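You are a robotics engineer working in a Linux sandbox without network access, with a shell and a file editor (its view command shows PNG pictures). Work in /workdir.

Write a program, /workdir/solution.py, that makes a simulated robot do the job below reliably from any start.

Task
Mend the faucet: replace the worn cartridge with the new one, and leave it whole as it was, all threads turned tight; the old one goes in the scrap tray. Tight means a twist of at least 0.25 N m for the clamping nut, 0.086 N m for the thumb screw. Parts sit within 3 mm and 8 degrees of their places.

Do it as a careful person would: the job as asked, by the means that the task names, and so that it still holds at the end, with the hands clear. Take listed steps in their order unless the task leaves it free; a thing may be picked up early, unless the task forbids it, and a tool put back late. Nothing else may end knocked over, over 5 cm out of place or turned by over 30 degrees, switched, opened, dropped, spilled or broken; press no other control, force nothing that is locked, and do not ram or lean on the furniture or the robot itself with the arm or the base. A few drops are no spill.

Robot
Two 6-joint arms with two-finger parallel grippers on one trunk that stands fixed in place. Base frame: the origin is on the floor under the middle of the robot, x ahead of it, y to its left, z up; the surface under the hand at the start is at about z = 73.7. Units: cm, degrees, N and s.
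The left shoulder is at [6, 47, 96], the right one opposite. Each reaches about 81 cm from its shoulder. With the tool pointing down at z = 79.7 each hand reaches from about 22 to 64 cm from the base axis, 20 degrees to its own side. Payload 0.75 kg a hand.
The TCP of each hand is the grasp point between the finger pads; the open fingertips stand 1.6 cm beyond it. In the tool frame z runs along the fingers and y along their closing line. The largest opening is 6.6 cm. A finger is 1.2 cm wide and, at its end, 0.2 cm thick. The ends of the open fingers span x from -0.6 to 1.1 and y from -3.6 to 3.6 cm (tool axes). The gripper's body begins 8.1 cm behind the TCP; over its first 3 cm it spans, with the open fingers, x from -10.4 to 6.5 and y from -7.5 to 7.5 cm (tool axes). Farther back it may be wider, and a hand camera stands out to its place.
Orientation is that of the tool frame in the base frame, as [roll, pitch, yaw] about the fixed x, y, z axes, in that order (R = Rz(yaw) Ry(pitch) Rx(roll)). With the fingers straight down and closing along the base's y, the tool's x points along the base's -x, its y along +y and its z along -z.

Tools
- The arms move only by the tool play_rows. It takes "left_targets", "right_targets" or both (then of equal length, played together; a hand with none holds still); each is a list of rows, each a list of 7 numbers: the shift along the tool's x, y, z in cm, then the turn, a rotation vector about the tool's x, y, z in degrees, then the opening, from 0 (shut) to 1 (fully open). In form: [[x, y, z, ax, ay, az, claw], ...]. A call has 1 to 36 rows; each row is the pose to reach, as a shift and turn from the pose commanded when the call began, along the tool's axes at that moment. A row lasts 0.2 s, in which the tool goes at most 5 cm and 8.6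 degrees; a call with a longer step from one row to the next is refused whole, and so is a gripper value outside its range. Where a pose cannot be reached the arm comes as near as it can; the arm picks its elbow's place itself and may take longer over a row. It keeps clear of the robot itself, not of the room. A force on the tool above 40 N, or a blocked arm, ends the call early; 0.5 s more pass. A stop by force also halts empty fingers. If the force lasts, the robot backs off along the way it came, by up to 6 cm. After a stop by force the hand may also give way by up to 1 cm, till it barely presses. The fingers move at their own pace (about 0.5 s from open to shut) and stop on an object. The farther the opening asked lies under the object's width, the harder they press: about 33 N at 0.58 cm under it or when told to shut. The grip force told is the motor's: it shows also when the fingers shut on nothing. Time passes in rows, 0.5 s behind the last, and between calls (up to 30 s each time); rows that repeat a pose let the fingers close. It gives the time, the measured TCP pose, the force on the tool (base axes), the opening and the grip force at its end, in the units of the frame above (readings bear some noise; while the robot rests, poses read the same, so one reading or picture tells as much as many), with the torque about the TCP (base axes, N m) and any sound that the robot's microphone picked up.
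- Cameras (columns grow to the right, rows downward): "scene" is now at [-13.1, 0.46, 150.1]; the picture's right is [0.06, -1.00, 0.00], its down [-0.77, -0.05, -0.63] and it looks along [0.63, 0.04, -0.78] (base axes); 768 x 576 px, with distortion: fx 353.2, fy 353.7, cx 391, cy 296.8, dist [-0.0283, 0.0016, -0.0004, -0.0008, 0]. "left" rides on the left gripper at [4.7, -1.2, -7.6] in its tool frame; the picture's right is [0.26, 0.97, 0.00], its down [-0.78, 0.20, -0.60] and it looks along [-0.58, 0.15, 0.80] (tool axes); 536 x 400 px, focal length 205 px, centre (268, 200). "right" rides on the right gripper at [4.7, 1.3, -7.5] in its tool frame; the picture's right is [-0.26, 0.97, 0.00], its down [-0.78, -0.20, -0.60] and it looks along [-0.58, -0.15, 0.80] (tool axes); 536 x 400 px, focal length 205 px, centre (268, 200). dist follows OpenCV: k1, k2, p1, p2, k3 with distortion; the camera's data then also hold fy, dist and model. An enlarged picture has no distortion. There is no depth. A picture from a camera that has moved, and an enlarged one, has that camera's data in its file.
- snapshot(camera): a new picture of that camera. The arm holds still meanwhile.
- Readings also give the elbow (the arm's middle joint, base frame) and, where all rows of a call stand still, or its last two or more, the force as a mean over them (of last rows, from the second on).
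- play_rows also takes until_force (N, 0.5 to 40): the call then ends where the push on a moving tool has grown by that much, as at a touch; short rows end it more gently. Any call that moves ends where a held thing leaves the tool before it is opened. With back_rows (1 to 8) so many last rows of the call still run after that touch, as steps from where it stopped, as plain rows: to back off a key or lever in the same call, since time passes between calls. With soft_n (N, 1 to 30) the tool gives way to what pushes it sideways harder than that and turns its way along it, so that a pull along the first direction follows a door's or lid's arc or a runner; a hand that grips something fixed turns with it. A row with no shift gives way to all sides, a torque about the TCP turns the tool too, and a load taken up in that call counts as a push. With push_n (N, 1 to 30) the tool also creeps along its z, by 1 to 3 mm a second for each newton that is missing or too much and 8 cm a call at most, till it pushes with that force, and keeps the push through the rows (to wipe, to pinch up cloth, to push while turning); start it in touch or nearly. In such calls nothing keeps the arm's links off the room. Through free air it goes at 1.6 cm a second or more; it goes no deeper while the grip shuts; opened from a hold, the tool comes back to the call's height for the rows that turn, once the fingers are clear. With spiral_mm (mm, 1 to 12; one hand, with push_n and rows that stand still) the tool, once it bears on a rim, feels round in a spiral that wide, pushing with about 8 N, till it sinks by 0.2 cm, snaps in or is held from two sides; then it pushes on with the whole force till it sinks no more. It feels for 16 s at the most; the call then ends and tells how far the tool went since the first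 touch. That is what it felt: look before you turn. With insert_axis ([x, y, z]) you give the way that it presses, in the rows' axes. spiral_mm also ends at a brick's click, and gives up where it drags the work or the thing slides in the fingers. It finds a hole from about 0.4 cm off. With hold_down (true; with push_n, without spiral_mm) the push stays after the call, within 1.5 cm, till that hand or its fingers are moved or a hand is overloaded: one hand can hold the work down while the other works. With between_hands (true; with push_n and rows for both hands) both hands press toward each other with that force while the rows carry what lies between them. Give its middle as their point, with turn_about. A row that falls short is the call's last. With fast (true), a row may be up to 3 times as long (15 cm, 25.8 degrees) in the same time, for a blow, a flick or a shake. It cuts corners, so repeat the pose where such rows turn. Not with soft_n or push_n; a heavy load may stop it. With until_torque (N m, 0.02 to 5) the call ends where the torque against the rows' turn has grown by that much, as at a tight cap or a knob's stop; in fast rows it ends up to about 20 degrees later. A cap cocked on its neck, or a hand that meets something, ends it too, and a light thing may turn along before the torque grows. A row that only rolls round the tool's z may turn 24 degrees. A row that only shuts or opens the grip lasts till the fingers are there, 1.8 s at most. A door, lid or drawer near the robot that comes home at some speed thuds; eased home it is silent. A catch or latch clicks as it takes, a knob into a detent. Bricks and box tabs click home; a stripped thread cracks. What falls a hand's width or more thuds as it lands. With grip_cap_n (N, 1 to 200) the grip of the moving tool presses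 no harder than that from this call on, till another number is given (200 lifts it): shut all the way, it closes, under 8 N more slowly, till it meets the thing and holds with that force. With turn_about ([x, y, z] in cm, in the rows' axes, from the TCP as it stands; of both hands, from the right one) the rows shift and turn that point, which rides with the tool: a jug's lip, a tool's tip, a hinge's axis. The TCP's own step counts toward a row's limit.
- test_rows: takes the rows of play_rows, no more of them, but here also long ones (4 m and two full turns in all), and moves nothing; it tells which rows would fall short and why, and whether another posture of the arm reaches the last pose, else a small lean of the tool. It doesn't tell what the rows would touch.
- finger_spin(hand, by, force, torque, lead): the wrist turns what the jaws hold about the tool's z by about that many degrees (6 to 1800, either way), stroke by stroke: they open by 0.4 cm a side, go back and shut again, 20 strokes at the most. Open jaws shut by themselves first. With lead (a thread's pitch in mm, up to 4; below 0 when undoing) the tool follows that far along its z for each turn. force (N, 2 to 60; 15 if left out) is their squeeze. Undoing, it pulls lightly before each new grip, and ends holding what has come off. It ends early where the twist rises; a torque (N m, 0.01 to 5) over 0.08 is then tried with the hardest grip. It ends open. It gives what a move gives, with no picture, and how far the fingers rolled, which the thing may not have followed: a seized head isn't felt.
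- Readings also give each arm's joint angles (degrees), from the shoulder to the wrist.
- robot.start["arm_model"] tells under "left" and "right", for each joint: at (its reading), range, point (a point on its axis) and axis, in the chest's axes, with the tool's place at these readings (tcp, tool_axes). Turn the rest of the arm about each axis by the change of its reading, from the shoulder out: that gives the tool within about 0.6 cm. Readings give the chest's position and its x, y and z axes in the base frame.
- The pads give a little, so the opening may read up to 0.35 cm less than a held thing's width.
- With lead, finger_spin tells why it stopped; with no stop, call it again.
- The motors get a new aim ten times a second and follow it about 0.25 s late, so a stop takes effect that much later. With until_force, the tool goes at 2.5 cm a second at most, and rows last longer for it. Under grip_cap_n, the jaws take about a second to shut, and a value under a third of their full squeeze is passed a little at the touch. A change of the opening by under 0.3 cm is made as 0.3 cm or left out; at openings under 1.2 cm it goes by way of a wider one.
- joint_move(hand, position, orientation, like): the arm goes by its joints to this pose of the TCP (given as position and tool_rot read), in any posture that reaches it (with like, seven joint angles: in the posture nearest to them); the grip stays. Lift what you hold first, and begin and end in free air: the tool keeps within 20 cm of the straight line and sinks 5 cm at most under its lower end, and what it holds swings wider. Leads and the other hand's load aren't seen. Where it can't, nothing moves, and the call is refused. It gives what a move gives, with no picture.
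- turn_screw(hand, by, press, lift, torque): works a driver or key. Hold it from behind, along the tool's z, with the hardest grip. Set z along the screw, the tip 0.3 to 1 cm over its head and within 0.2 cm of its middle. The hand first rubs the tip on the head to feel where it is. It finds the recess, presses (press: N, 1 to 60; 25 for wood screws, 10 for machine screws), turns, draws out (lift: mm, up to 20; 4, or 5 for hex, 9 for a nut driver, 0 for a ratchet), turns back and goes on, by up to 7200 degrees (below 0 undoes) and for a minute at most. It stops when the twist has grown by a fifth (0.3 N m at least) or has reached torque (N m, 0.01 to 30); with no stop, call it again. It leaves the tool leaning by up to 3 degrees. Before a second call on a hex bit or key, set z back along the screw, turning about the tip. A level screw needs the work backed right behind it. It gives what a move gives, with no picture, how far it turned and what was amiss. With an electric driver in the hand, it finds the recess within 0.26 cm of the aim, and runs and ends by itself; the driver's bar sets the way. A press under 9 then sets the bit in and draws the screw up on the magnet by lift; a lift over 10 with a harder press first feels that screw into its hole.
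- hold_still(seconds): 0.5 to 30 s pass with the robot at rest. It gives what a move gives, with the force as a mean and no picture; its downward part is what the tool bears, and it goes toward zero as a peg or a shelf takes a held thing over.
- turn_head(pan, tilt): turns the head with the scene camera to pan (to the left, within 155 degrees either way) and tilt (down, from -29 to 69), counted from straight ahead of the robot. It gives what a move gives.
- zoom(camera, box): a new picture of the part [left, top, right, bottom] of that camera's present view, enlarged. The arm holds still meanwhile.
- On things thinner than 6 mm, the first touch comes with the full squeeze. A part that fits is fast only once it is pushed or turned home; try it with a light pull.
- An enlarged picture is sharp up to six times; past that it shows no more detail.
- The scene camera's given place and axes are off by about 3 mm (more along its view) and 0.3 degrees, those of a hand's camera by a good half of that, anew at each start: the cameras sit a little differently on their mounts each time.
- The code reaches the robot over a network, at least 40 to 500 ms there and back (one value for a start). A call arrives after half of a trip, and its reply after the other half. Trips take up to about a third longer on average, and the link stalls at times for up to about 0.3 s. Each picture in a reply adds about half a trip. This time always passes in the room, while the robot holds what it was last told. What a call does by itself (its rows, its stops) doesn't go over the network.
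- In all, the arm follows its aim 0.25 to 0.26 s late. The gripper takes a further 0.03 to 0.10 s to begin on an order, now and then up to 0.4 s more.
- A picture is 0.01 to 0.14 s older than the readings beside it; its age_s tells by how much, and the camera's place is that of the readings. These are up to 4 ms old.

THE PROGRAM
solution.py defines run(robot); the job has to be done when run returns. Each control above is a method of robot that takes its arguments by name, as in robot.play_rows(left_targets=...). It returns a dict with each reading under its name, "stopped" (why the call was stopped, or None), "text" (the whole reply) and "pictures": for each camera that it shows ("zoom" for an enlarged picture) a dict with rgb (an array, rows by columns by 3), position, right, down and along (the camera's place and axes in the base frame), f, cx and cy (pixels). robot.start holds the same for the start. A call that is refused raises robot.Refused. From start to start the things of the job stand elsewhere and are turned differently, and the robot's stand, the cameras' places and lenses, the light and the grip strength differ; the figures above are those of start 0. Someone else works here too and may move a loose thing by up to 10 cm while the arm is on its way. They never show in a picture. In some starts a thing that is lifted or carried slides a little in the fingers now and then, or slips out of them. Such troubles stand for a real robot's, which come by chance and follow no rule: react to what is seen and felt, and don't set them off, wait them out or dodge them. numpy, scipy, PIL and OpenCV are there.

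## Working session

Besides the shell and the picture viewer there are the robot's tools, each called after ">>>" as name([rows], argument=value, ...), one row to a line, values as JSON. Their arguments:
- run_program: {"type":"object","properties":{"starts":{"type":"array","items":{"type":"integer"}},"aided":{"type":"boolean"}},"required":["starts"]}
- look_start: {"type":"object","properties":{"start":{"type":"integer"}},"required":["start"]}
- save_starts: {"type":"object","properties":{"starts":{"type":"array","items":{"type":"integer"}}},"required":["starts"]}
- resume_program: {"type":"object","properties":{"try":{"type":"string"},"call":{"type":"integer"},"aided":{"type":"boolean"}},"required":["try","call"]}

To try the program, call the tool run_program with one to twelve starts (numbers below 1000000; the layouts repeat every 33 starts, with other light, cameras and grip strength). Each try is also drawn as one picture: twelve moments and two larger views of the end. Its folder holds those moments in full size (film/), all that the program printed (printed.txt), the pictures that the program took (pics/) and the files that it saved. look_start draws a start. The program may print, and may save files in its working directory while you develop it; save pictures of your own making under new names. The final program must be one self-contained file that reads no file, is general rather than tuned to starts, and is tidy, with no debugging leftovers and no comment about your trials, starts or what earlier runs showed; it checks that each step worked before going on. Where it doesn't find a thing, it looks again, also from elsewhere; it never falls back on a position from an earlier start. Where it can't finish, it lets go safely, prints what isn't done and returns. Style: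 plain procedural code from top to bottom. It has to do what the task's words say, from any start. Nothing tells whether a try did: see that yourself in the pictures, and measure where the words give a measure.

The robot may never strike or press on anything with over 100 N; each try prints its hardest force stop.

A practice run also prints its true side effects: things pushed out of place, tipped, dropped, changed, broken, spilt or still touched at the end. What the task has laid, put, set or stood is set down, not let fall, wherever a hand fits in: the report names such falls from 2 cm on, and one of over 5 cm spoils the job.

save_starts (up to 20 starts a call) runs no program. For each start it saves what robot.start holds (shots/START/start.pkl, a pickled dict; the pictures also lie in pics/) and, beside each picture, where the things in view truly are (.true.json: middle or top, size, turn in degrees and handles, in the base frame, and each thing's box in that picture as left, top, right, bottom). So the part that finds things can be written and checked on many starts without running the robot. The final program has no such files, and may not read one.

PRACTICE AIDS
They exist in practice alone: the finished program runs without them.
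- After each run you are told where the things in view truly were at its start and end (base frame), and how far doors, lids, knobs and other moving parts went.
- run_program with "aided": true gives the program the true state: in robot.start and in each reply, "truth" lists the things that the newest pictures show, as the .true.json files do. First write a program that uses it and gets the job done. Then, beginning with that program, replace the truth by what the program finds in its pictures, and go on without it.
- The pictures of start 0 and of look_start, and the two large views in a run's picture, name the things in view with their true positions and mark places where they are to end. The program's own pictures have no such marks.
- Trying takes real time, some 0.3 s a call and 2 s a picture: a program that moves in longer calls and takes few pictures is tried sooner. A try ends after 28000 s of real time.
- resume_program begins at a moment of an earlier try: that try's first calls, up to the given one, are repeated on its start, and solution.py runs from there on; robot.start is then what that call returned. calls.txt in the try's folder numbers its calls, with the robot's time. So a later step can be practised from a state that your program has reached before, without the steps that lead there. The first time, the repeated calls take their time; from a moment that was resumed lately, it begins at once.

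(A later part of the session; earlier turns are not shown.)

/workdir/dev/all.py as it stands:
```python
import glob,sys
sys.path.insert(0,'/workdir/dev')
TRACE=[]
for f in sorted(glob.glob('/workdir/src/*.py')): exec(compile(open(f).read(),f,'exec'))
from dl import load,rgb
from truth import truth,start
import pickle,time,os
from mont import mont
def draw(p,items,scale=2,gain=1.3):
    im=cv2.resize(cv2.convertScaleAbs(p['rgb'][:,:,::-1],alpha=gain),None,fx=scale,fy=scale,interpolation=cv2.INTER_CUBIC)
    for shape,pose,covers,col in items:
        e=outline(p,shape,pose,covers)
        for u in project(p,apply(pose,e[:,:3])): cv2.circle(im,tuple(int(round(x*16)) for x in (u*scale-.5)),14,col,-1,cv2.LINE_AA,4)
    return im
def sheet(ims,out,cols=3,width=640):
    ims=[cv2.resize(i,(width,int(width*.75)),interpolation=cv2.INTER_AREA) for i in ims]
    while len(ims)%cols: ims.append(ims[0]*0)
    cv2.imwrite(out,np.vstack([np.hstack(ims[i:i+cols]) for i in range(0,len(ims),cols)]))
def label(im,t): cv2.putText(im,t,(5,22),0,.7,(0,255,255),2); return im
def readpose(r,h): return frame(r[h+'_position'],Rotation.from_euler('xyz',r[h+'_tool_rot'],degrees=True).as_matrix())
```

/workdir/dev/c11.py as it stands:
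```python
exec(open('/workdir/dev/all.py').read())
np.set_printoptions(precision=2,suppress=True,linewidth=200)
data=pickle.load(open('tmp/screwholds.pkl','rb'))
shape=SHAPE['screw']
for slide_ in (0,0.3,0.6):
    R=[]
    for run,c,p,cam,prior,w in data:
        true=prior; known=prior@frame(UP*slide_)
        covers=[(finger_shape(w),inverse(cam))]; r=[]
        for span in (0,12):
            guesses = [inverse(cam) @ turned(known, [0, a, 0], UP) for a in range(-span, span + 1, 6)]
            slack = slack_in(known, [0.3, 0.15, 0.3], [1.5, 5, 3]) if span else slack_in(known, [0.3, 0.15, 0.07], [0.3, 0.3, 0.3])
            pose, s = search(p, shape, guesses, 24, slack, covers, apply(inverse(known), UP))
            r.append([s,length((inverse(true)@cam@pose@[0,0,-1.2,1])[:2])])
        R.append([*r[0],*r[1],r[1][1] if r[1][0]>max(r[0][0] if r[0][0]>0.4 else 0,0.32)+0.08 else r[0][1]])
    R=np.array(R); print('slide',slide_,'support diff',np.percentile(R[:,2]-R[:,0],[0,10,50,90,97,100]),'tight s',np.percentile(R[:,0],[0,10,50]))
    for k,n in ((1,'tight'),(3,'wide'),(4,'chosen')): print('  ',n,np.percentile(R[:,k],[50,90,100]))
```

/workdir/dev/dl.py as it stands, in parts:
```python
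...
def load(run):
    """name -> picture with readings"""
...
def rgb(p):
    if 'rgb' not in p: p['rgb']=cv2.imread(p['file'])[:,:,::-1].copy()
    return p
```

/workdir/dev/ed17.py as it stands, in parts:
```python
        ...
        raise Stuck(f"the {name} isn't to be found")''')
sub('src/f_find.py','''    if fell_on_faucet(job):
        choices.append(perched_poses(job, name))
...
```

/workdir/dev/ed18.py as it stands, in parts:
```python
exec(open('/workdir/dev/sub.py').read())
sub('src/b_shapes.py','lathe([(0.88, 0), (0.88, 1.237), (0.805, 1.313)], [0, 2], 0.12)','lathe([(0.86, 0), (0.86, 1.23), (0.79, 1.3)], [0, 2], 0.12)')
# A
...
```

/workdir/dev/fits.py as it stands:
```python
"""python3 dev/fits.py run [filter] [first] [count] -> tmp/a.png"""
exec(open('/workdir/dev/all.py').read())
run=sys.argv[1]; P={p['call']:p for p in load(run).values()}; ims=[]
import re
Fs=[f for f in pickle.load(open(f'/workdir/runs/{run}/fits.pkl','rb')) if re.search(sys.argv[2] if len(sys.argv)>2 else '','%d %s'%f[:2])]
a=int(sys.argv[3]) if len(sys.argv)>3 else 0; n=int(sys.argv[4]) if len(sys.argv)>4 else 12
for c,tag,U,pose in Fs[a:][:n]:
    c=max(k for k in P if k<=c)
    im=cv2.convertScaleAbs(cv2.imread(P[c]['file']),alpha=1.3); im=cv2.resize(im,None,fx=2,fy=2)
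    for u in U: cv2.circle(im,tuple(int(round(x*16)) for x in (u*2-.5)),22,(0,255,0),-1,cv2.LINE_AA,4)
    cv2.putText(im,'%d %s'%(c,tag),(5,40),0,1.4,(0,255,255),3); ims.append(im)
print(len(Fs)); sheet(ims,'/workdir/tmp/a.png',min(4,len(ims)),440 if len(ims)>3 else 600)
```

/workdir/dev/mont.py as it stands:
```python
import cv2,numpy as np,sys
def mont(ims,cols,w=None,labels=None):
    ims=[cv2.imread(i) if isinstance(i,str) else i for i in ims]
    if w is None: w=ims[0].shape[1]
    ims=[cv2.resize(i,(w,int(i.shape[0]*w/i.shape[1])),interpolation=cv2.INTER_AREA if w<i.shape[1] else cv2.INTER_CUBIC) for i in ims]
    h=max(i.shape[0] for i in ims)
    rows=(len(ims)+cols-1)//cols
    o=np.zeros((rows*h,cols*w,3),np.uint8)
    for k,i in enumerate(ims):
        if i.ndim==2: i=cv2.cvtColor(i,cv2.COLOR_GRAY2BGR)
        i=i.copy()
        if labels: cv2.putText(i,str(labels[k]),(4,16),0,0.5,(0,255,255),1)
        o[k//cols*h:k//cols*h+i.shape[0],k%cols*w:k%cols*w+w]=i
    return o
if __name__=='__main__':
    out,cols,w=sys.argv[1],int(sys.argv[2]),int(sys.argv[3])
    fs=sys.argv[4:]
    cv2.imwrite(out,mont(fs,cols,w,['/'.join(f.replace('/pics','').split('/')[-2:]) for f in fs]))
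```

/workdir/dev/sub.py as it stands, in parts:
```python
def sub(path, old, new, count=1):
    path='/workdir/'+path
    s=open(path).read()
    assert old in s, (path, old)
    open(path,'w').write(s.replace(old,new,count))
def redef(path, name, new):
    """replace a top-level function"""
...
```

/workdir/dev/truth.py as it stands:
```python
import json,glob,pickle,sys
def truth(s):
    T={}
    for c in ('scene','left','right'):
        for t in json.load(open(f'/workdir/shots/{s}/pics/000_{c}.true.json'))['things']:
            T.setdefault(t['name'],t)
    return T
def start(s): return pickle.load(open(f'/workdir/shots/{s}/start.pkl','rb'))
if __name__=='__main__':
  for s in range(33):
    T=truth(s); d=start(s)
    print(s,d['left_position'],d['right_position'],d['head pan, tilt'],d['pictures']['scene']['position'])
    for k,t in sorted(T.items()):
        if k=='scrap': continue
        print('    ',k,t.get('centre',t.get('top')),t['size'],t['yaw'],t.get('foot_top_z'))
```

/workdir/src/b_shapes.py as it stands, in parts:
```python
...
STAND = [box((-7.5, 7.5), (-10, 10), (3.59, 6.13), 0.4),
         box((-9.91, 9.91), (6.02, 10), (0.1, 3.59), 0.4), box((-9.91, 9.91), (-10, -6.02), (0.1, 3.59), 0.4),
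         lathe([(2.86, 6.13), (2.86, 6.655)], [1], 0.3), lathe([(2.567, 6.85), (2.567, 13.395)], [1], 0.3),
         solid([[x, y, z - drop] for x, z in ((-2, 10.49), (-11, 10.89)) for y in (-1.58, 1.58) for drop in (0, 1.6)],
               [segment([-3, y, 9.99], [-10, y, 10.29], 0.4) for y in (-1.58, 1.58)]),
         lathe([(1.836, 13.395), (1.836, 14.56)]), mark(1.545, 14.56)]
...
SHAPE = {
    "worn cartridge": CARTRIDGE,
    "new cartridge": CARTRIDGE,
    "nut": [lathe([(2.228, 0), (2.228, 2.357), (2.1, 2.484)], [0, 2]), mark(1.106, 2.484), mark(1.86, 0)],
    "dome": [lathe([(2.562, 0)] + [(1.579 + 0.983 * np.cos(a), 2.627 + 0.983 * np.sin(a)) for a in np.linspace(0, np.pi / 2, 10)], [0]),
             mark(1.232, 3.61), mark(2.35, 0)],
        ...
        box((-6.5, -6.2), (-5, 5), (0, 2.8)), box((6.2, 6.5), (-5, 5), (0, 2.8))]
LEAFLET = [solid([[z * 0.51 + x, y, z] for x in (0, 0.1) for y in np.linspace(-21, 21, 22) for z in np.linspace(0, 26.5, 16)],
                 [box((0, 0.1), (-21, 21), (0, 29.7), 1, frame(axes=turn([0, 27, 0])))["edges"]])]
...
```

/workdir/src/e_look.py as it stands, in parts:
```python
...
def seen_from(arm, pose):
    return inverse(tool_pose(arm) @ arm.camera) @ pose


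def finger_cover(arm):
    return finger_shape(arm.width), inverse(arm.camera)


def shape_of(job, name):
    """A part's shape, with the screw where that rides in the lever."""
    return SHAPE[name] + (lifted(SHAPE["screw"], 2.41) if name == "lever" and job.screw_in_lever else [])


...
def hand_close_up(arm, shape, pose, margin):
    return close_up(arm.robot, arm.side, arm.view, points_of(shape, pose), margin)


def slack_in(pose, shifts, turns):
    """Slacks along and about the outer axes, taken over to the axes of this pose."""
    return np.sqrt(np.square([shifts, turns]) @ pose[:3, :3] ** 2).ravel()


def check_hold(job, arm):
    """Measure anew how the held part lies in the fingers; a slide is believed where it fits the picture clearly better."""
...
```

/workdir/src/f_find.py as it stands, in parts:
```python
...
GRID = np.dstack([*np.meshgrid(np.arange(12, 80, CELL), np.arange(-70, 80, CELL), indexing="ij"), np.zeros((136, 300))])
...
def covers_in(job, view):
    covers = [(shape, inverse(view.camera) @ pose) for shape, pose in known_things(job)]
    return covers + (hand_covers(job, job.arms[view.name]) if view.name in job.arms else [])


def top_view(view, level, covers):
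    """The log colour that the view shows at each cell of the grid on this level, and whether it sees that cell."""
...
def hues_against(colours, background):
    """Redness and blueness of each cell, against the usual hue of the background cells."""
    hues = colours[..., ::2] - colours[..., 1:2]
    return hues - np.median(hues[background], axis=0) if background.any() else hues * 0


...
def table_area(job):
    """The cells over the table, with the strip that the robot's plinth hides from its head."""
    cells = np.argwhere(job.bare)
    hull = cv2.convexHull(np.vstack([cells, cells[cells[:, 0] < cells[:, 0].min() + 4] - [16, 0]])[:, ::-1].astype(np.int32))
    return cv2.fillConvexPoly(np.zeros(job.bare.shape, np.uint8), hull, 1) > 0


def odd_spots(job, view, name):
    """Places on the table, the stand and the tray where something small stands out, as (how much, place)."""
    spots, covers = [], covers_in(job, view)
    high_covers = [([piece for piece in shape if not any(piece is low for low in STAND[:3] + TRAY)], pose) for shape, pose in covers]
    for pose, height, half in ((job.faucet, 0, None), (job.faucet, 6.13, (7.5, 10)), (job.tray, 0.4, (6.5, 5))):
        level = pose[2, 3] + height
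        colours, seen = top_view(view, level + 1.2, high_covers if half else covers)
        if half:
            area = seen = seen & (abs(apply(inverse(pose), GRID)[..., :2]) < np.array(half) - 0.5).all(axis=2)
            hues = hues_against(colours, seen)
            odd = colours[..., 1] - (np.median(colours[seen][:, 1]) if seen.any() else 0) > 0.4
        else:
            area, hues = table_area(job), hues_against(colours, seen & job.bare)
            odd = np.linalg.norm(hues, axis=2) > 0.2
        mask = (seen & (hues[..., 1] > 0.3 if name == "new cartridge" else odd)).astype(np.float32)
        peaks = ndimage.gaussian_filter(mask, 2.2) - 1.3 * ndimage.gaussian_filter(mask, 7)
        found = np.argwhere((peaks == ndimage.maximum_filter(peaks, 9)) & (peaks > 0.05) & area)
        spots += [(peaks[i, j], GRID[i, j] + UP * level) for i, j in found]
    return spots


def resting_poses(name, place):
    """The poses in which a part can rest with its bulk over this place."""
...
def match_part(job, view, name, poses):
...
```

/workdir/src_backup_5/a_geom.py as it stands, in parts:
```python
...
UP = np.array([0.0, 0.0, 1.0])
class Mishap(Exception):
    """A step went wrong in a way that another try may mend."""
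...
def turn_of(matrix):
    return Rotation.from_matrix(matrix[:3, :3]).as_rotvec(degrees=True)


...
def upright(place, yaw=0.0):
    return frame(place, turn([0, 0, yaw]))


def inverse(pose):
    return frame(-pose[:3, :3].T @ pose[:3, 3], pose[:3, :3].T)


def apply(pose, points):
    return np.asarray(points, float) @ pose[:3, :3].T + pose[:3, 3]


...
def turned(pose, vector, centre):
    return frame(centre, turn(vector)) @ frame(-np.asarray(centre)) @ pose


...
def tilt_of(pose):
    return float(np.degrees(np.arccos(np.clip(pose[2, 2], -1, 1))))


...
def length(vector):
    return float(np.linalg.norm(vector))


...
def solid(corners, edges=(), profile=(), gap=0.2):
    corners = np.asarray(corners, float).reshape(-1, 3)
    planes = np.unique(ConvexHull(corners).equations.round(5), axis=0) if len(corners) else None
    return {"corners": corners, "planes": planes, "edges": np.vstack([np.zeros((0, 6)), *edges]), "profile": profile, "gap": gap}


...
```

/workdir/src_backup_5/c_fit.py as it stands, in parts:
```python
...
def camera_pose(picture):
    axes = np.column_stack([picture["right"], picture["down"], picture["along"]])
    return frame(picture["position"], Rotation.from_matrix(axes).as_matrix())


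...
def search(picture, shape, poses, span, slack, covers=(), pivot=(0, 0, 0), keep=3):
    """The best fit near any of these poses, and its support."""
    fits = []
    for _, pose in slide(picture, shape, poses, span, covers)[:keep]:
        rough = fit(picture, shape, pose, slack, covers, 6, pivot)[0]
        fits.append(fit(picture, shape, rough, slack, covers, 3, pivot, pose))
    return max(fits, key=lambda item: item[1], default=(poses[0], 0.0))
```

```bash
cd /workdir && sed -i 's/slack = slack_in(known, \[0.3, 0.15, 0.3\], \[1.5, 5, 3\]) if span else .*/slack = slack_in(known, [0.3, 0.15, 0.3], [1.5, max(span \/ 2.4, 1), 3])/' dev/c11.py && python3 dev/c11.py
```

```text
slide 0 support diff [-0.03 -0.    0.    0.02  0.04  0.1 ] tight s [0.34 0.59 0.66]
   tight [0.06 0.12 0.35]
   wide [0.06 0.18 0.46]
   chosen [0.06 0.12 0.39]
slide 0.3 support diff [-0.02  0.    0.02  0.04  0.1   0.21] tight s [0.39 0.56 0.64]
   tight [0.07 0.15 0.35]
   wide [0.07 0.17 0.35]
   chosen [0.07 0.15 0.35]
slide 0.6 support diff [-0.11  0.    0.07  0.24  0.4   0.48] tight s [0.13 0.16 0.55]
   tight [0.19 0.36 0.47]
   wide [0.13 0.32 0.63]
   chosen [0.15 0.33 0.47]
```

```bash
cd /workdir && cat > dev/ed19.py <<'E'
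exec(open('/workdir/dev/sub.py').read())
redef('src/e_look.py','check_hold','''def check_hold(job, arm):
    """Measure anew how the held part lies in the fingers; that it has swung is believed where it fits the picture clearly better."""
    shape, known, best = shape_of(job, arm.held), arm.hold, 0.36
    covers = [finger_cover(arm), (STAND, seen_from(arm, job.faucet))]
    picture = hand_close_up(arm, shape, inverse(arm.camera) @ known, 35)
    for span in (0, 12, 36):
        guesses = [inverse(arm.camera) @ turned(known, [0, a, 0], UP) for a in range(-span, span + 1, 6)]
        slack = slack_in(known, [0.3, 0.15, 0.3], [1.5, 5 if span else 1, 3])
        pose, support = search(picture, shape, guesses, max(2 * span, 30), slack, covers, apply(inverse(known), UP))
        if support > best + 0.04:
            arm.hold, best = arm.camera @ pose, support
        if span and best > 0.4:
            break
    print("   hold %s %.2f" % (arm.held, best), arm.hold[:3, 3], "change", (arm.hold - known)[:3, 3], turn_of(arm.hold @ inverse(known)))  # dev
    keep(picture, shape, inverse(arm.camera) @ arm.hold, covers, "hold %.2f" % best)  # dev
    if tilt_of(inverse(known) @ arm.hold) > 12:
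        raise Mishap(f"the {arm.held} has swung round in the fingers")
''')
E
python3 dev/ed19.py
cat > dev/c13.py <<'E'
exec(open('/workdir/dev/all.py').read())
np.set_printoptions(precision=2,suppress=True,linewidth=200)
import json
print=lambda *a:None
import builtins
def keep(*a):pass
for run in sorted(os.listdir('runs')):
    if not run[:3] in ('043','044','045','046') : continue
    try:
        ck=pickle.load(open(f'runs/{run}/check.pkl','rb')); log=pickle.load(open(f'runs/{run}/log.pkl','rb'))
        ks=sorted(ck)
        if ks[0]>5: continue
        job=pickle.loads(ck[ks[1]])
    except Exception as e: continue
    P=sorted(load(run).values(),key=lambda p:p['call'])
    p=dict([q for q in P if 'zoom' in q['file']][0]); r=rgb(p); p['rgb']=r['rgb'] if isinstance(r,dict) else r
    T={t['name']:t for l in log[:8] for t in l[2].get('truth') or []}
    if 'drilled block' not in T: builtins.print(run,'no truth'); continue
    b=T['drilled block']; B=upright([*b['centre'][:2],b['foot_top_z'][0]],b['yaw']+90)
    view=SimpleNamespace(name='scene',picture=p,camera=camera_pose(p))
    colours,seen=top_view(view,job.faucet[2,3]+1.2,covers_in(job,view))
    hues=hues_against(colours,seen&job.bare)
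    ins=(abs(apply(inverse(B),GRID)[...,:2])<[2,3.2]).all(axis=2)
    h=hues[ins&seen]
    m=seen&(hues[...,0]>0.6)&(hues[...,1]<-0.25)
    builtins.print(run,B[:2,3],(ins&seen).sum(),np.percentile(h,[10,50,90],axis=0).T.ravel() if len(h) else '', (m&ins).sum(), (m&~ndimage.binary_dilation(ins,iterations=3)&table_area(job)).sum())
E
python3 dev/c13.py
```

```text
046_start32 [28.1 34.3] 102 [ 0.58  0.6   0.63 -0.45 -0.41 -0.36] 56 51
046_start33 [26.  35.5] 105 [ 0.58  0.61  0.63 -0.48 -0.43 -0.38] 74 42
046_start34 [28.7 30.9] 104 [ 0.59  0.61  0.63 -0.44 -0.4  -0.37] 82 47
046_start37 [16.4 48.9] 0  0 0
046_start38 [26.7 32.3] 104 [ 0.56  0.58  0.59 -0.4  -0.36 -0.32] 7 74
046_start39 [35.4 28.5] 103 [ 0.55  0.57  0.59 -0.41 -0.37 -0.33] 5 32
046_start4 no truth
046_start40 [22.3 38.3] 39 [ 0.59  0.59  0.61 -0.4  -0.38 -0.36] 7 73
046_start41 [28.6 35.8] 101 [ 0.57  0.6   0.62 -0.46 -0.4  -0.36] 38 58
046_start42 [25.5 34.4] 103 [ 0.57  0.59  0.6  -0.44 -0.39 -0.35] 21 78
046_start48 [52.6 31.1] 101 [ 0.57  0.58  0.6  -0.41 -0.37 -0.33] 15 60
046_start58 no truth
```

```bash
cd /workdir && grep -n "block\|spots\|MISHAP" runs/048_start37/dev.txt | cut -c1-260 | head -50; python3 dev/fits.py 048_start37 "block 0.[4-9]" 0 8
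```

```text
6:   spots [(0.52, array([41.  , 20.  , 72.81]))]
10:   spots [(0.41, array([28.  ,  2.5 , 72.81])), (0.11, array([47.5 , 13.5 , 72.81]))]
11:   match block 0.20 [29.1   1.83 73.68]
12:   match block 0.19 [48.51 14.43 73.42]
13:   spots [(0.48, array([28.  ,  3.  , 72.81])), (0.21, array([49.  ,  4.5 , 72.81])), (0.16, array([47.5 , 12.5 , 72.81])), (0.16, array([46.5 , 17.  , 72.81])), (0.32, array([70.  , 60.  , 72.81])), (0.08, array([39.  , 41.5 , 78.94])), (0.07, array([68.  
14:   match block 0.16 [28.02  3.25 72.87]
15:   match block 0.31 [50.68  5.01 73.92]
16:   match block 0.30 [49.42 11.17 74.3 ]
17:   match block 0.36 [46.98 19.61 73.6 ]
18:   match block 0.30 [70.88 60.13 74.13]
19:   match block 0.33 [39.7  43.71 80.67]
20:   match block 0.38 [67.3  75.91 74.61]
21:   spots []
25:   spots [(0.4, array([58.5 , 46.  , 72.81])), (0.06, array([27.  , 33.5 , 72.81])), (0.25, array([71.5 , 47.  , 72.81])), (0.08, array([69.  , 59.  , 72.81])), (0.07, array([68.  , 65.5 , 72.81])), (0.11, array([65.5 , 79.5 , 72.81]))]
26:   match block 0.32 [57.56 44.26 71.46]
27:   match block 0.10 [28.73 33.06 74.24]
28:   match block 0.07 [70.82 45.82 71.42]
29:   match block 0.42 [71.15 61.86 74.06]
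30:   match block 0.38 [70.92 63.79 74.04]
31:   match block 0.26 [66.41 79.5  74.32]
32:   spots [(0.47, array([21.5 , 24.  , 72.81])), (0.37, array([21.5 , 30.5 , 72.81])), (0.47, array([21.5 , 46.5 , 72.81])), (0.43, array([22.  , 42.5 , 72.81])), (0.37, array([21.5 , 35.5 , 72.81])), (0.06, array([24.  , 17.5 , 72.81])), (0.07, array([56.  
33:   match block 0.05 [20.88 25.88 71.6 ]
34:   match block 0.15 [20.72 28.96 73.3 ]
35:   match block 0.08 [23.02 44.03 73.69]
36:   match block 0.18 [23.23 42.23 73.09]
37:   match block 0.16 [23.02 37.51 73.36]
38:   match block 0.15 [25.37 16.46 74.14]
39:   match block 0.58 [56.5  44.14 73.18]
40:   match block 0.47 [59.19 44.58 72.74]
41:located block [56.5  44.14 73.18] tilt 3.9677748373852992
42:     true drilled block [16.4, 48.9, 74.7] -81.0 0 [73.6, 75.8]
43:block 56 [56.45 44.29 73.17]
50:[63] MISHAP something holds the hand up
57:[70] MISHAP something holds the hand up
64:[77] MISHAP something holds the hand up
71:[84] MISHAP something holds the hand up
78:[91] MISHAP something holds the hand up
85:[98] MISHAP something holds the hand up
92:[105] MISHAP something holds the hand up
99:[112] MISHAP something holds the hand up
106:[119] MISHAP something holds the hand up
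113:[126] MISHAP something holds the hand up
120:[133] MISHAP something holds the hand up
127:[140] MISHAP something holds the hand up
134:[147] MISHAP something holds the hand up
141:[154] MISHAP something holds the hand up
3
```

View /workdir/tmp/a.png

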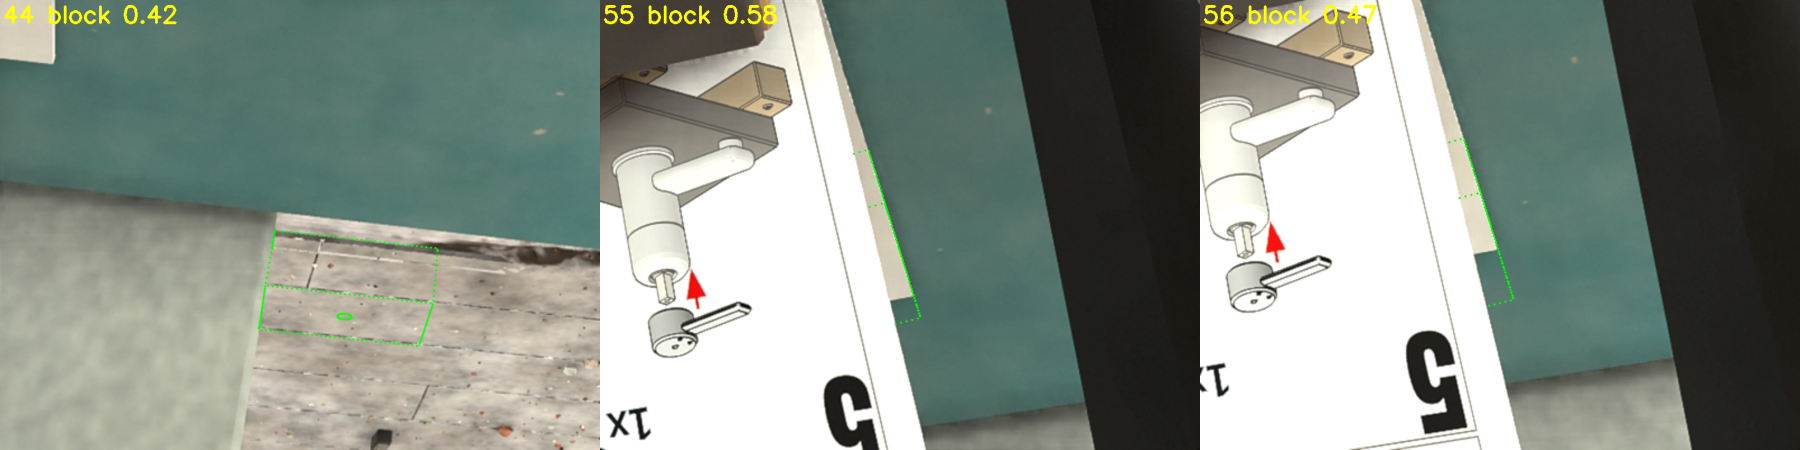

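```bash
cd /workdir && cat > dev/ed20.py <<'E'
exec(open('/workdir/dev/sub.py').read())
sub('src/b_shapes.py','''LEAFLET = [solid([[z * 0.51 + x, y, z] for x in (0, 0.1) for y in np.linspace(-21, 21, 22) for z in np.linspace(0, 26.5, 16)],''',
'''LEAFLET = [solid([[z * 0.51, y, z] for y in np.linspace(-21, 21, 22) for z in np.linspace(0, 26.5, 16)] + [[19.3, -21, 0], [19.3, 21, 0]],''')
sub('src/f_find.py','''        mask = (seen & (hues[..., 1] > 0.3 if name == "new cartridge" else odd)).astype(np.float32)
''','''        coloured = {"new cartridge": hues[..., 1] > 0.3, "block": (hues[..., 0] > 0.4) & (hues[..., 1] < -0.2) & (not half)}
        mask = (seen & coloured.get(name, odd)).astype(np.float32)
''')
E
python3 dev/ed20.py; grep -n "MISHAP\|STUCK\|checkpoint" runs/046_start40/dev.txt | cut -c1-200 | head -40
```

```text
1:== checkpoint 2 survey new cartridge
9:== checkpoint 13 remove lever
48:== checkpoint 79 remove dome
61:== checkpoint 97 remove nut
96:== checkpoint 150 scrap worn cartridge
114:== checkpoint 173 install new cartridge
138:== checkpoint 211 tighten nut
189:== checkpoint 305 install dome
211:== checkpoint 343 install lever
219:[356] MISHAP the lever slipped out of the fingers
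220:== checkpoint 356 install lever
237:[384] MISHAP the lever had fallen over
238:== checkpoint 384 install lever
245:[392] MISHAP the lever lies otherwise than it seemed
246:== checkpoint 392 install lever
260:[413] MISHAP the lever finds no footing there
261:== checkpoint 413 install lever
269:[420] MISHAP the lever finds no footing there
270:== checkpoint 420 install lever
279:[427] MISHAP the lever finds no footing there
280:== checkpoint 427 install lever
290:[436] MISHAP the lever finds no footing there
291:== checkpoint 436 install lever
299:[442] MISHAP the lever finds no footing there
300:== checkpoint 442 install lever
309:[450] MISHAP the lever finds no footing there
310:== checkpoint 450 install lever
319:[457] MISHAP the lever finds no footing there
320:== checkpoint 457 install lever
329:[465] MISHAP the lever finds no footing there
330:== checkpoint 465 install lever
339:[473] MISHAP the lever finds no footing there
340:== checkpoint 473 install lever
349:[481] MISHAP the lever finds no footing there
350:== checkpoint 481 install lever
360:[489] MISHAP the lever finds no footing there
362:STUCK too many tries failed
```

```bash
cd /workdir && sed -n 211,280p runs/046_start40/dev.txt | cut -c1-210; python3 dev/fits.py 046_start40 "^(3[5-9].|4[012].) (hold|loose|lever)" 0 16
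```

```text
== checkpoint 343 install lever
   loose lever 0.73 [42.22 41.1  74.72] change [ 0.14  0.14 -0.03] [ 0.24 -0.13  0.18]
   loose lever 0.75 [42.17 41.11 74.75] change [-0.05  0.01  0.03] [-0.05 -0.24  0.07]
[352] grasp lever t 610.0 [42.15 41.13 76.74] z [ 0.03 -0.04] yaw -8.2 F [3.66, -0.71, 6.29] T [0.2, 0.28, -0.07] w 3.74 32.7
   hold lever 0.74 [-0.01  0.04  2.02] change [0.01 0.06 0.04] [-0.04 -0.18 -0.45]
     true faucet lever [39.1, 39.5, 79.0] -76.0 0 [77.4, 80.6]
   [355] play_rows stopped in row 4 (left hand): the held thing left the tool; the commanded pose is now the  []
Trying again: the lever slipped out of the fingers
[356] MISHAP the lever slipped out of the fingers
== checkpoint 356 install lever
   spots [(0.57, array([44.5 , 41.  , 74.63])), (0.37, array([39.5 , 38.  , 74.63])), (0.43, array([24.  , 38.  , 74.63])), (0.21, array([44.5 , 28.5 , 80.76])), (0.07, array([56.  , 19.  , 74.63])), (0.11, arr
   match lever 0.71 [43.92 40.85 76.64]
located lever [43.92 40.85 76.64] tilt 179.6876872682385
     true faucet lever [41.1, 38.2, 76.4] -59.0 0 [74.9, 78.0]
   loose lever 0.76 [43.74 40.91 76.75] change [-0.18  0.06  0.1 ] [ 0.85 -0.04 -4.91]
   loose lever 0.77 [43.65 40.94 76.76] change [-0.09  0.03  0.01] [-1.67  0.75 -0.19]
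[373] grasp lever t 639.2 [44.38 40.92 77.15] z [-37.09   1.63] yaw -3.7 F [-5.76, 1.23, -0.35] T [-0.02, -0.21, 0.02] w 3.74 32.6
   hold lever 0.71 [0.32 0.05 0.77] change [ 0.01  0.06 -0.  ] [0.78 0.23 0.03]
     true faucet lever [40.8, 38.3, 78.7] -58.0 1 [77.0, 80.4]
   hold lever 0.65 [0.28 0.07 0.82] change [-0.04  0.01  0.05] [-2.27  3.16 -1.1 ]
      down 0 0 [0.07 0.1  0.17] [-7.8, -1.2, 2.1] [44.6, 39.6, 80.3]
      down 0 0 [ 0.09  0.09 -0.54] [-8.3, -0.4, 3.9] [44.6, 39.6, 79.6]
      down 0 0 [ 0.12 -0.06 -0.65] [2.5, 0.6, 10.5] [44.6, 39.4, 79.6]
set down lever [46.62 40.94 81.71] over -0.6509376930451083 tilt 89.65148444543144
     true faucet lever [44.6, 39.4, 79.6] 168.0 92 [74.2, 84.9]
Trying again: the lever had fallen over
[384] MISHAP the lever had fallen over
== checkpoint 384 install lever
   spots [(0.56, array([46.5 , 34.5 , 74.63])), (0.38, array([43.  , 40.  , 74.63])), (0.42, array([24.  , 38.  , 74.63])), (0.24, array([47.5 , 44.  , 74.63])), (0.13, array([44.5 , 29.  , 80.76])), (0.09, arr
   match lever 0.78 [46.34 34.61 76.43]
located lever [46.34 34.61 76.43] tilt 179.46715315878896
     true faucet lever [44.0, 36.2, 76.4] -141.0 0 [74.9, 78.0]
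   loose lever 0.76 [46.01 34.68 76.68] change [-0.33  0.07  0.25] [ -0.08   3.93 -30.67]
Trying again: the lever lies otherwise than it seemed
[392] MISHAP the lever lies otherwise than it seemed
== checkpoint 392 install lever
   loose lever 0.73 [46.03 34.67 76.71] change [ 0.02 -0.01  0.03] [2.93 2.95 7.67]
   loose lever 0.53 [46.19 34.73 76.8 ] change [0.17 0.06 0.09] [-2.29 -1.03 10.58]
[403] grasp lever t 687.8 [46.32 35.27 77.15] z [-10.87 -36.25] yaw 86.6 F [3.31, -0.11, -2.49] T [-0.09, 0.14, -0.07] w 3.86 33.4
   hold lever 0.72 [0.08 0.07 0.59] change [-0.11  0.07 -0.04] [ 3.24 -1.17  3.19]
     true faucet lever [44.0, 36.4, 79.1] -140.0 2 [77.4, 80.8]
   hold lever 0.47 [0.04 0.3  0.89] change [-0.04  0.23  0.3 ] [-3.46  7.02 -2.34]
      down 0 0 [0.14 0.03 0.21] [-10.7, -1.5, 3.3] [49.0, 38.7, 85.7]
      down 0 0 [ 0.02 -0.   -0.62] [1.8, 0.8, 3.2] [48.9, 38.7, 84.9]
      down 0 0 [-0.07 -0.05 -1.51] [-6.6, -1.0, 3.4] [48.8, 38.6, 84.0]
      down 0 0 [ 0.02  0.01 -2.28] [-8.2, -1.6, 3.7] [48.9, 38.7, 83.2]
set down lever [46.52 41.01 80.61] over -2.283049602875238 tilt 90.07558085256164
     true faucet lever [48.9, 38.7, 83.2] -34.0 97 [78.5, 88.0]
Trying again: the lever finds no footing there
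[413] MISHAP the lever finds no footing there
== checkpoint 413 install lever
   hold lever 0.55 [-0.29  0.28  1.35] change [-0.33 -0.02  0.46] [ 1.64 -8.75  1.21]
      down 0 0 [-0.07  0.06 -0.71] [1.9, -1.6, 2.3] [30.6, -3.8, 85.2]
      down 0 0 [ 0.1  -0.13 -1.4 ] [-10.7, 13.4, 2.7] [30.7, -3.9, 84.5]
      down 0 0 [ 0.08 -0.09 -2.06] [-1.2, 1.2, 3.5] [30.7, -3.9, 83.9]
set down lever [30.08 -1.09 80.98] over -2.0631317788828056 tilt 90.19554001039229
     true faucet lever [30.7, -3.9, 83.9] -66.0 88 [79.0, 88.8]
Trying again: the lever finds no footing there
[420] MISHAP the lever finds no footing there
== checkpoint 420 install lever
   hold lever 0.55 [-0.5   0.25  1.44] change [-0.21 -0.03  0.09] [-0.48  6.22 -3.39]
      down 0 0 [ 0.05 -0.   -0.06] [-14.6, 9.0, 2.4] [48.7, 0.2, 85.6]
      down 0 0 [ 0.11 -0.03 -0.6 ] [0.3, 0.6, 2.6] [48.7, 0.2, 85.2]
      down 0 0 [-0.04  0.05 -1.33] [-14.7, 10.3, 3.3] [48.6, 0.3, 84.4]
      down 0 0 [ 0.16 -0.04 -2.08] [-15.1, 8.9, 3.8] [48.8, 0.2, 83.7]
set down lever [46.66  1.96 80.9 ] over -2.0836389328962923 tilt 90.09301211933476
     true faucet lever [48.8, 0.2, 83.7] -32.0 94 [78.9, 88.5]
Trying again: the lever finds no footing there
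[427] MISHAP the lever finds no footing there
== checkpoint 427 install lever
15
```

View /workdir/tmp/a.png

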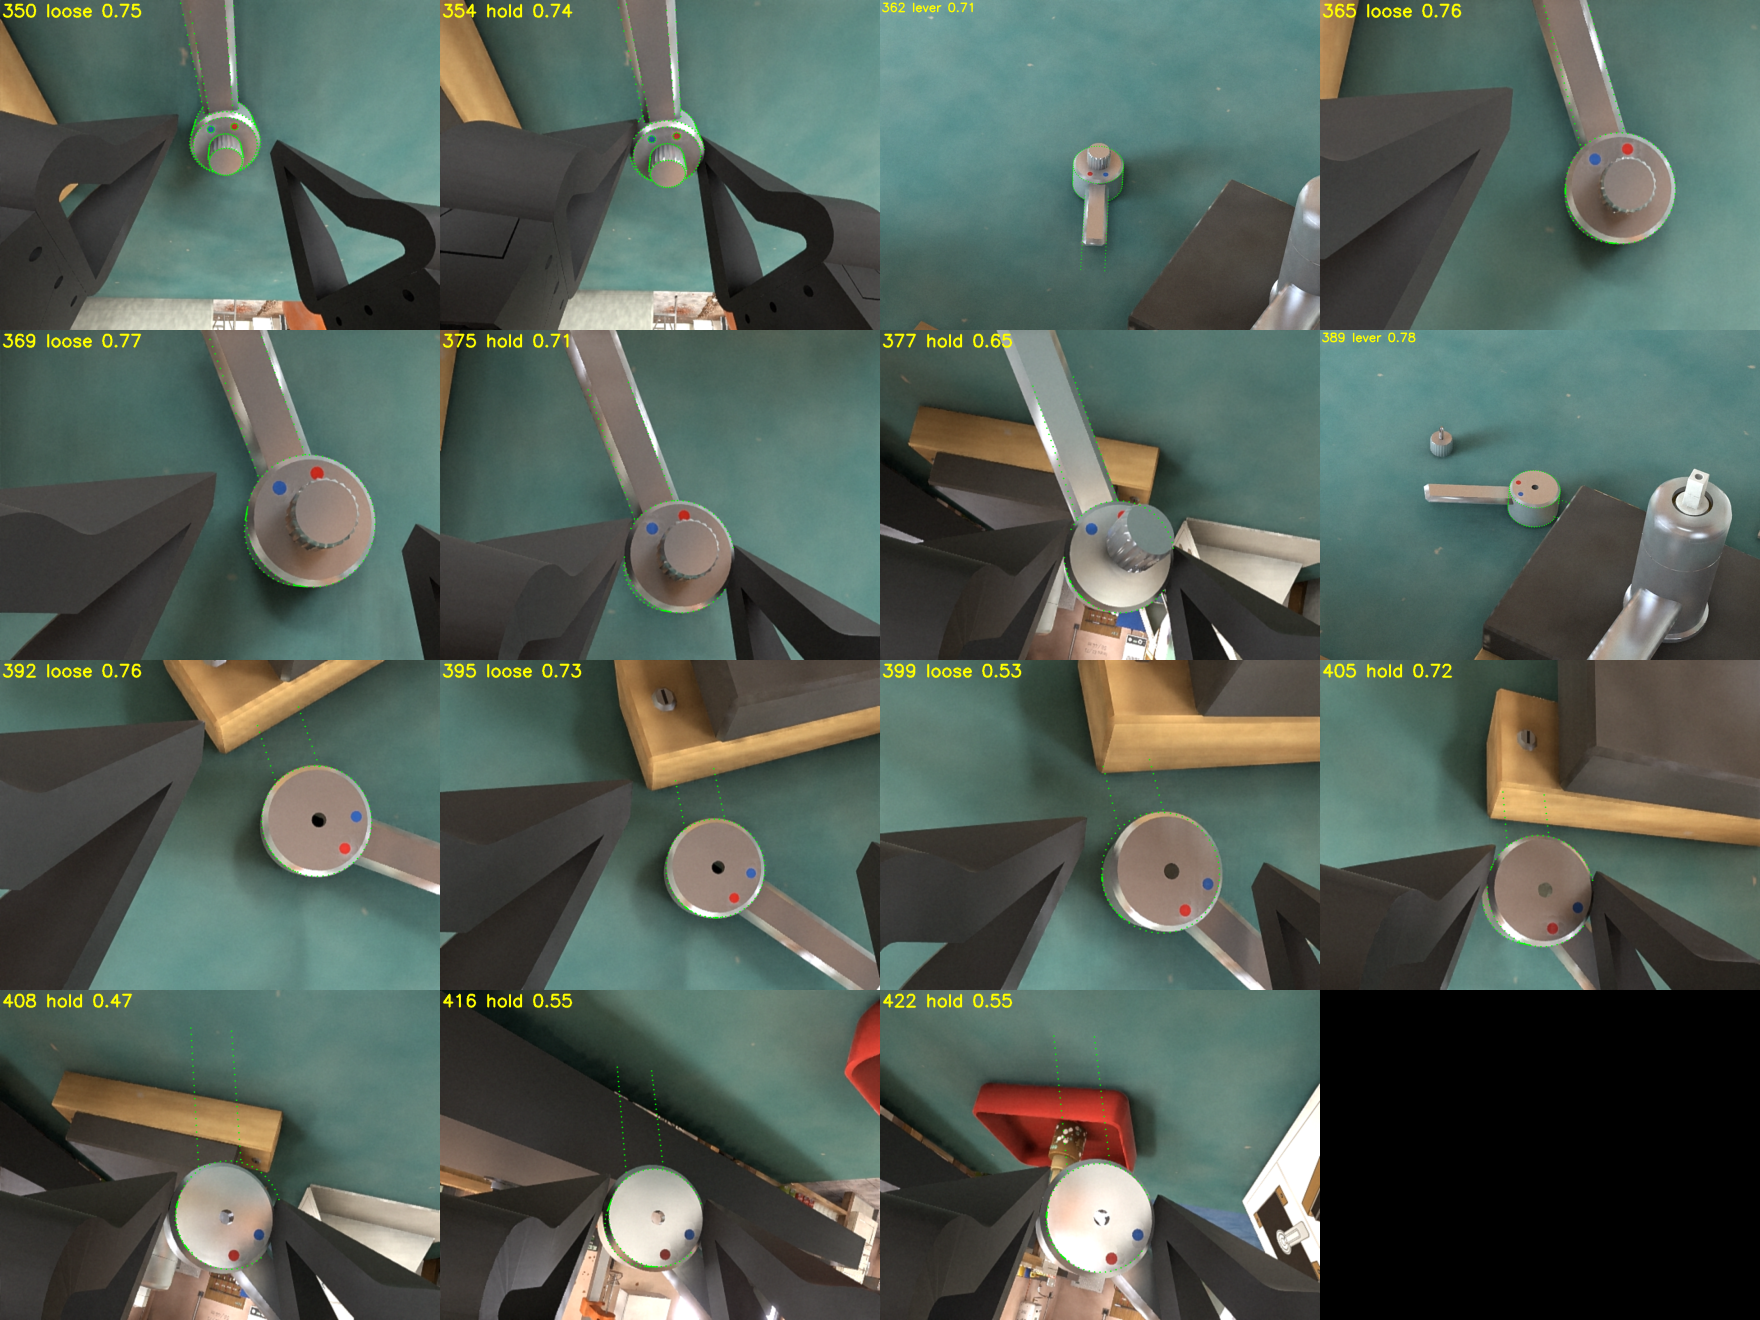

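```bash
cd /workdir && cat dev/dl.py | head -30; cat > dev/m1.py <<'E'
"""collect scene close-ups of loose parts with truth"""
exec(open('/workdir/dev/all.py').read())
import re
TRUE_NAME = {'block': 'drilled block', 'screw': 'thumb screw', 'lever': 'faucet lever', 'dome': 'dome shroud', 'nut': 'clamping nut', 'worn cartridge': 'worn cartridge', 'new cartridge': 'new cartridge'}
out=[]
for run in sorted(os.listdir('runs')):
    try:
        F=pickle.load(open(f'runs/{run}/fits.pkl','rb')); ck=pickle.load(open(f'runs/{run}/check.pkl','rb')); log=pickle.load(open(f'runs/{run}/log.pkl','rb'))
    except Exception: continue
    if not ck: continue
    base=min(ck) if min(ck)>5 else 0
    P={p['call']:p for p in load(run).values()}
    for f in F:
        m=re.match(r'^(lever|dome|nut|screw|worn cartridge|new cartridge|block) (\d\.\d\d)$',f[1])
        if not m or len(f)<4: continue
        name=m[1]; c=f[0]
        if c not in P or log[c-1][0]!='zoom' or log[c-1][1]['camera']!='scene': continue
        T={t['name']:t for l in log[:c] for t in l[2].get('truth') or []}
        t=T.get(TRUE_NAME[name])
        if not t: continue
        p=P[c]; pose=camera_pose(p)@f[3]
        if length((pose[:3,3]-t['centre'])[:2])>6: continue
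        k=max([q for q in ck if q<=c+base] or [None]) 
        job=pickle.loads(ck[k])
        if job.faucet is None:
            ks=[q for q in ck if q>c+base]
            if not ks: continue
            job=pickle.loads(ck[min(ks)])
        job.loose.pop(name,None)
        out.append((run,c,name,p,pose,t,job,float(m[2])))
pickle.dump(out,open('tmp/matches.pkl','wb'))
from collections import Counter
print(Counter((o[2],int(round(o[5]['tilt']/45))) for o in out))
E
python3 dev/m1.py
```

```text
import glob,pickle,json,os,sys,cv2,numpy as np
sys.path.insert(0,'/workdir/dev')
from mont import mont
np.set_printoptions(precision=2,suppress=True,linewidth=200)
def load(run):
    """name -> picture with readings"""
    run=run if run.startswith('/') else '/workdir/runs/'+run
    L=pickle.load(open(run+'/log.pkl','rb')); out=[];last=None;truth={}
    for i,(name,kw,r,pics) in enumerate(L):
        if 'left_position' in r: last=r
        for t in r.get('truth',[]) or []: truth[t['name']]=t
        for c,p in pics.items(): out.append(dict(p,cam=kw.get('camera'),read=last,truth=dict(truth),call=i+1))
    files=[f for f in sorted(glob.glob(run+'/pics/*.png'),key=lambda f:int(os.path.basename(f).split('_')[0]))][-len(out):]
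    res={}
    for f,p in zip(files,out):
        p['file']=f; res[int(os.path.basename(f).split('_')[0])]=p
    return res
def rgb(p):
    if 'rgb' not in p: p['rgb']=cv2.imread(p['file'])[:,:,::-1].copy()
    return p
Counter({('new cartridge', 0): 88, ('block', 0): 38, ('worn cartridge', 0): 34, ('nut', 0): 22, ('screw', 2): 14, ('worn cartridge', 2): 11, ('new cartridge', 2): 11, ('dome', 2): 11, ('lever', 0): 8, ('lever', 4): 5, ('lever', 2): 5, ('dome', 0): 3, ('screw', 1): 3, ('dome', 4): 1})
```

```bash
cd /workdir && cat > dev/m2.py <<'E'
exec(open('/workdir/dev/all.py').read())
import builtins
print=lambda *a:None
def keep(*a):pass
M=pickle.load(open('tmp/matches.pkl','rb')); ims=[]; seen=set(); n=0; t0=time.time()
for run,c,name,p,pose0,t,job,s0 in M:
    key=(run[4:],name,tuple(t['centre']))
    if key in seen or (name=='new cartridge' and t['tilt']<20 and n%5) or job.faucet is None: n+=name=='new cartridge'; continue
    if len(sys.argv)>1 and name not in sys.argv[1:]: continue
    seen.add(key); n+=name=='new cartridge'
    p=rgb(dict(p)); close_up=lambda *a:p
    if 'screw' in job.loose or run[:3]>'046': job.screw_in_lever=False
    job.mounted.pop(name,None)
    view=SimpleNamespace(name='scene',picture=p,camera=camera_pose(p),whole=None)
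    place=np.r_[apply(pose0,UP*1.5)[:2],t['foot_top_z'][0]]
    if place[2]>job.faucet[2,3]+8: continue
    pose,s=match_part(job,view,name,resting_poses(name,place))
    P=apply(pose,np.vstack([q['corners'] for q in SHAPE[name]])); mid=(P.min(0)+P.max(0))/2
    bad=abs(tilt_of(pose)-t['tilt'])>25 or length((mid-t['centre'])[:2])>1.5
    if bad or s<0.5:
        builtins.print(run,c,name,'old %.2f tilt %d'%(s0,tilt_of(pose0)),'new %.2f tilt %d'%(s,tilt_of(pose)),'true',t['tilt'],mid-t['centre'],'BAD'*int(bad))
        ims.append(label(draw(p,[(SHAPE[name],inverse(view.camera)@pose,covers_in(job,view),(0,255,0))],1),'%s %d %.2f'%(run,c,s)))
builtins.print(len(seen),time.time()-t0)
if ims: sheet(ims[:20],'tmp/a.png',5,380)
E
python3 dev/m2.py
```

```text
Traceback (most recent call last):
  File "/workdir/dev/m2.py", line 13, in <module>
    job.mounted.pop(name,None)
    ~~~~~~~~~~~~~~~^^^^^^^^^^^
TypeError: pop expected at most 1 argument, got 2
```

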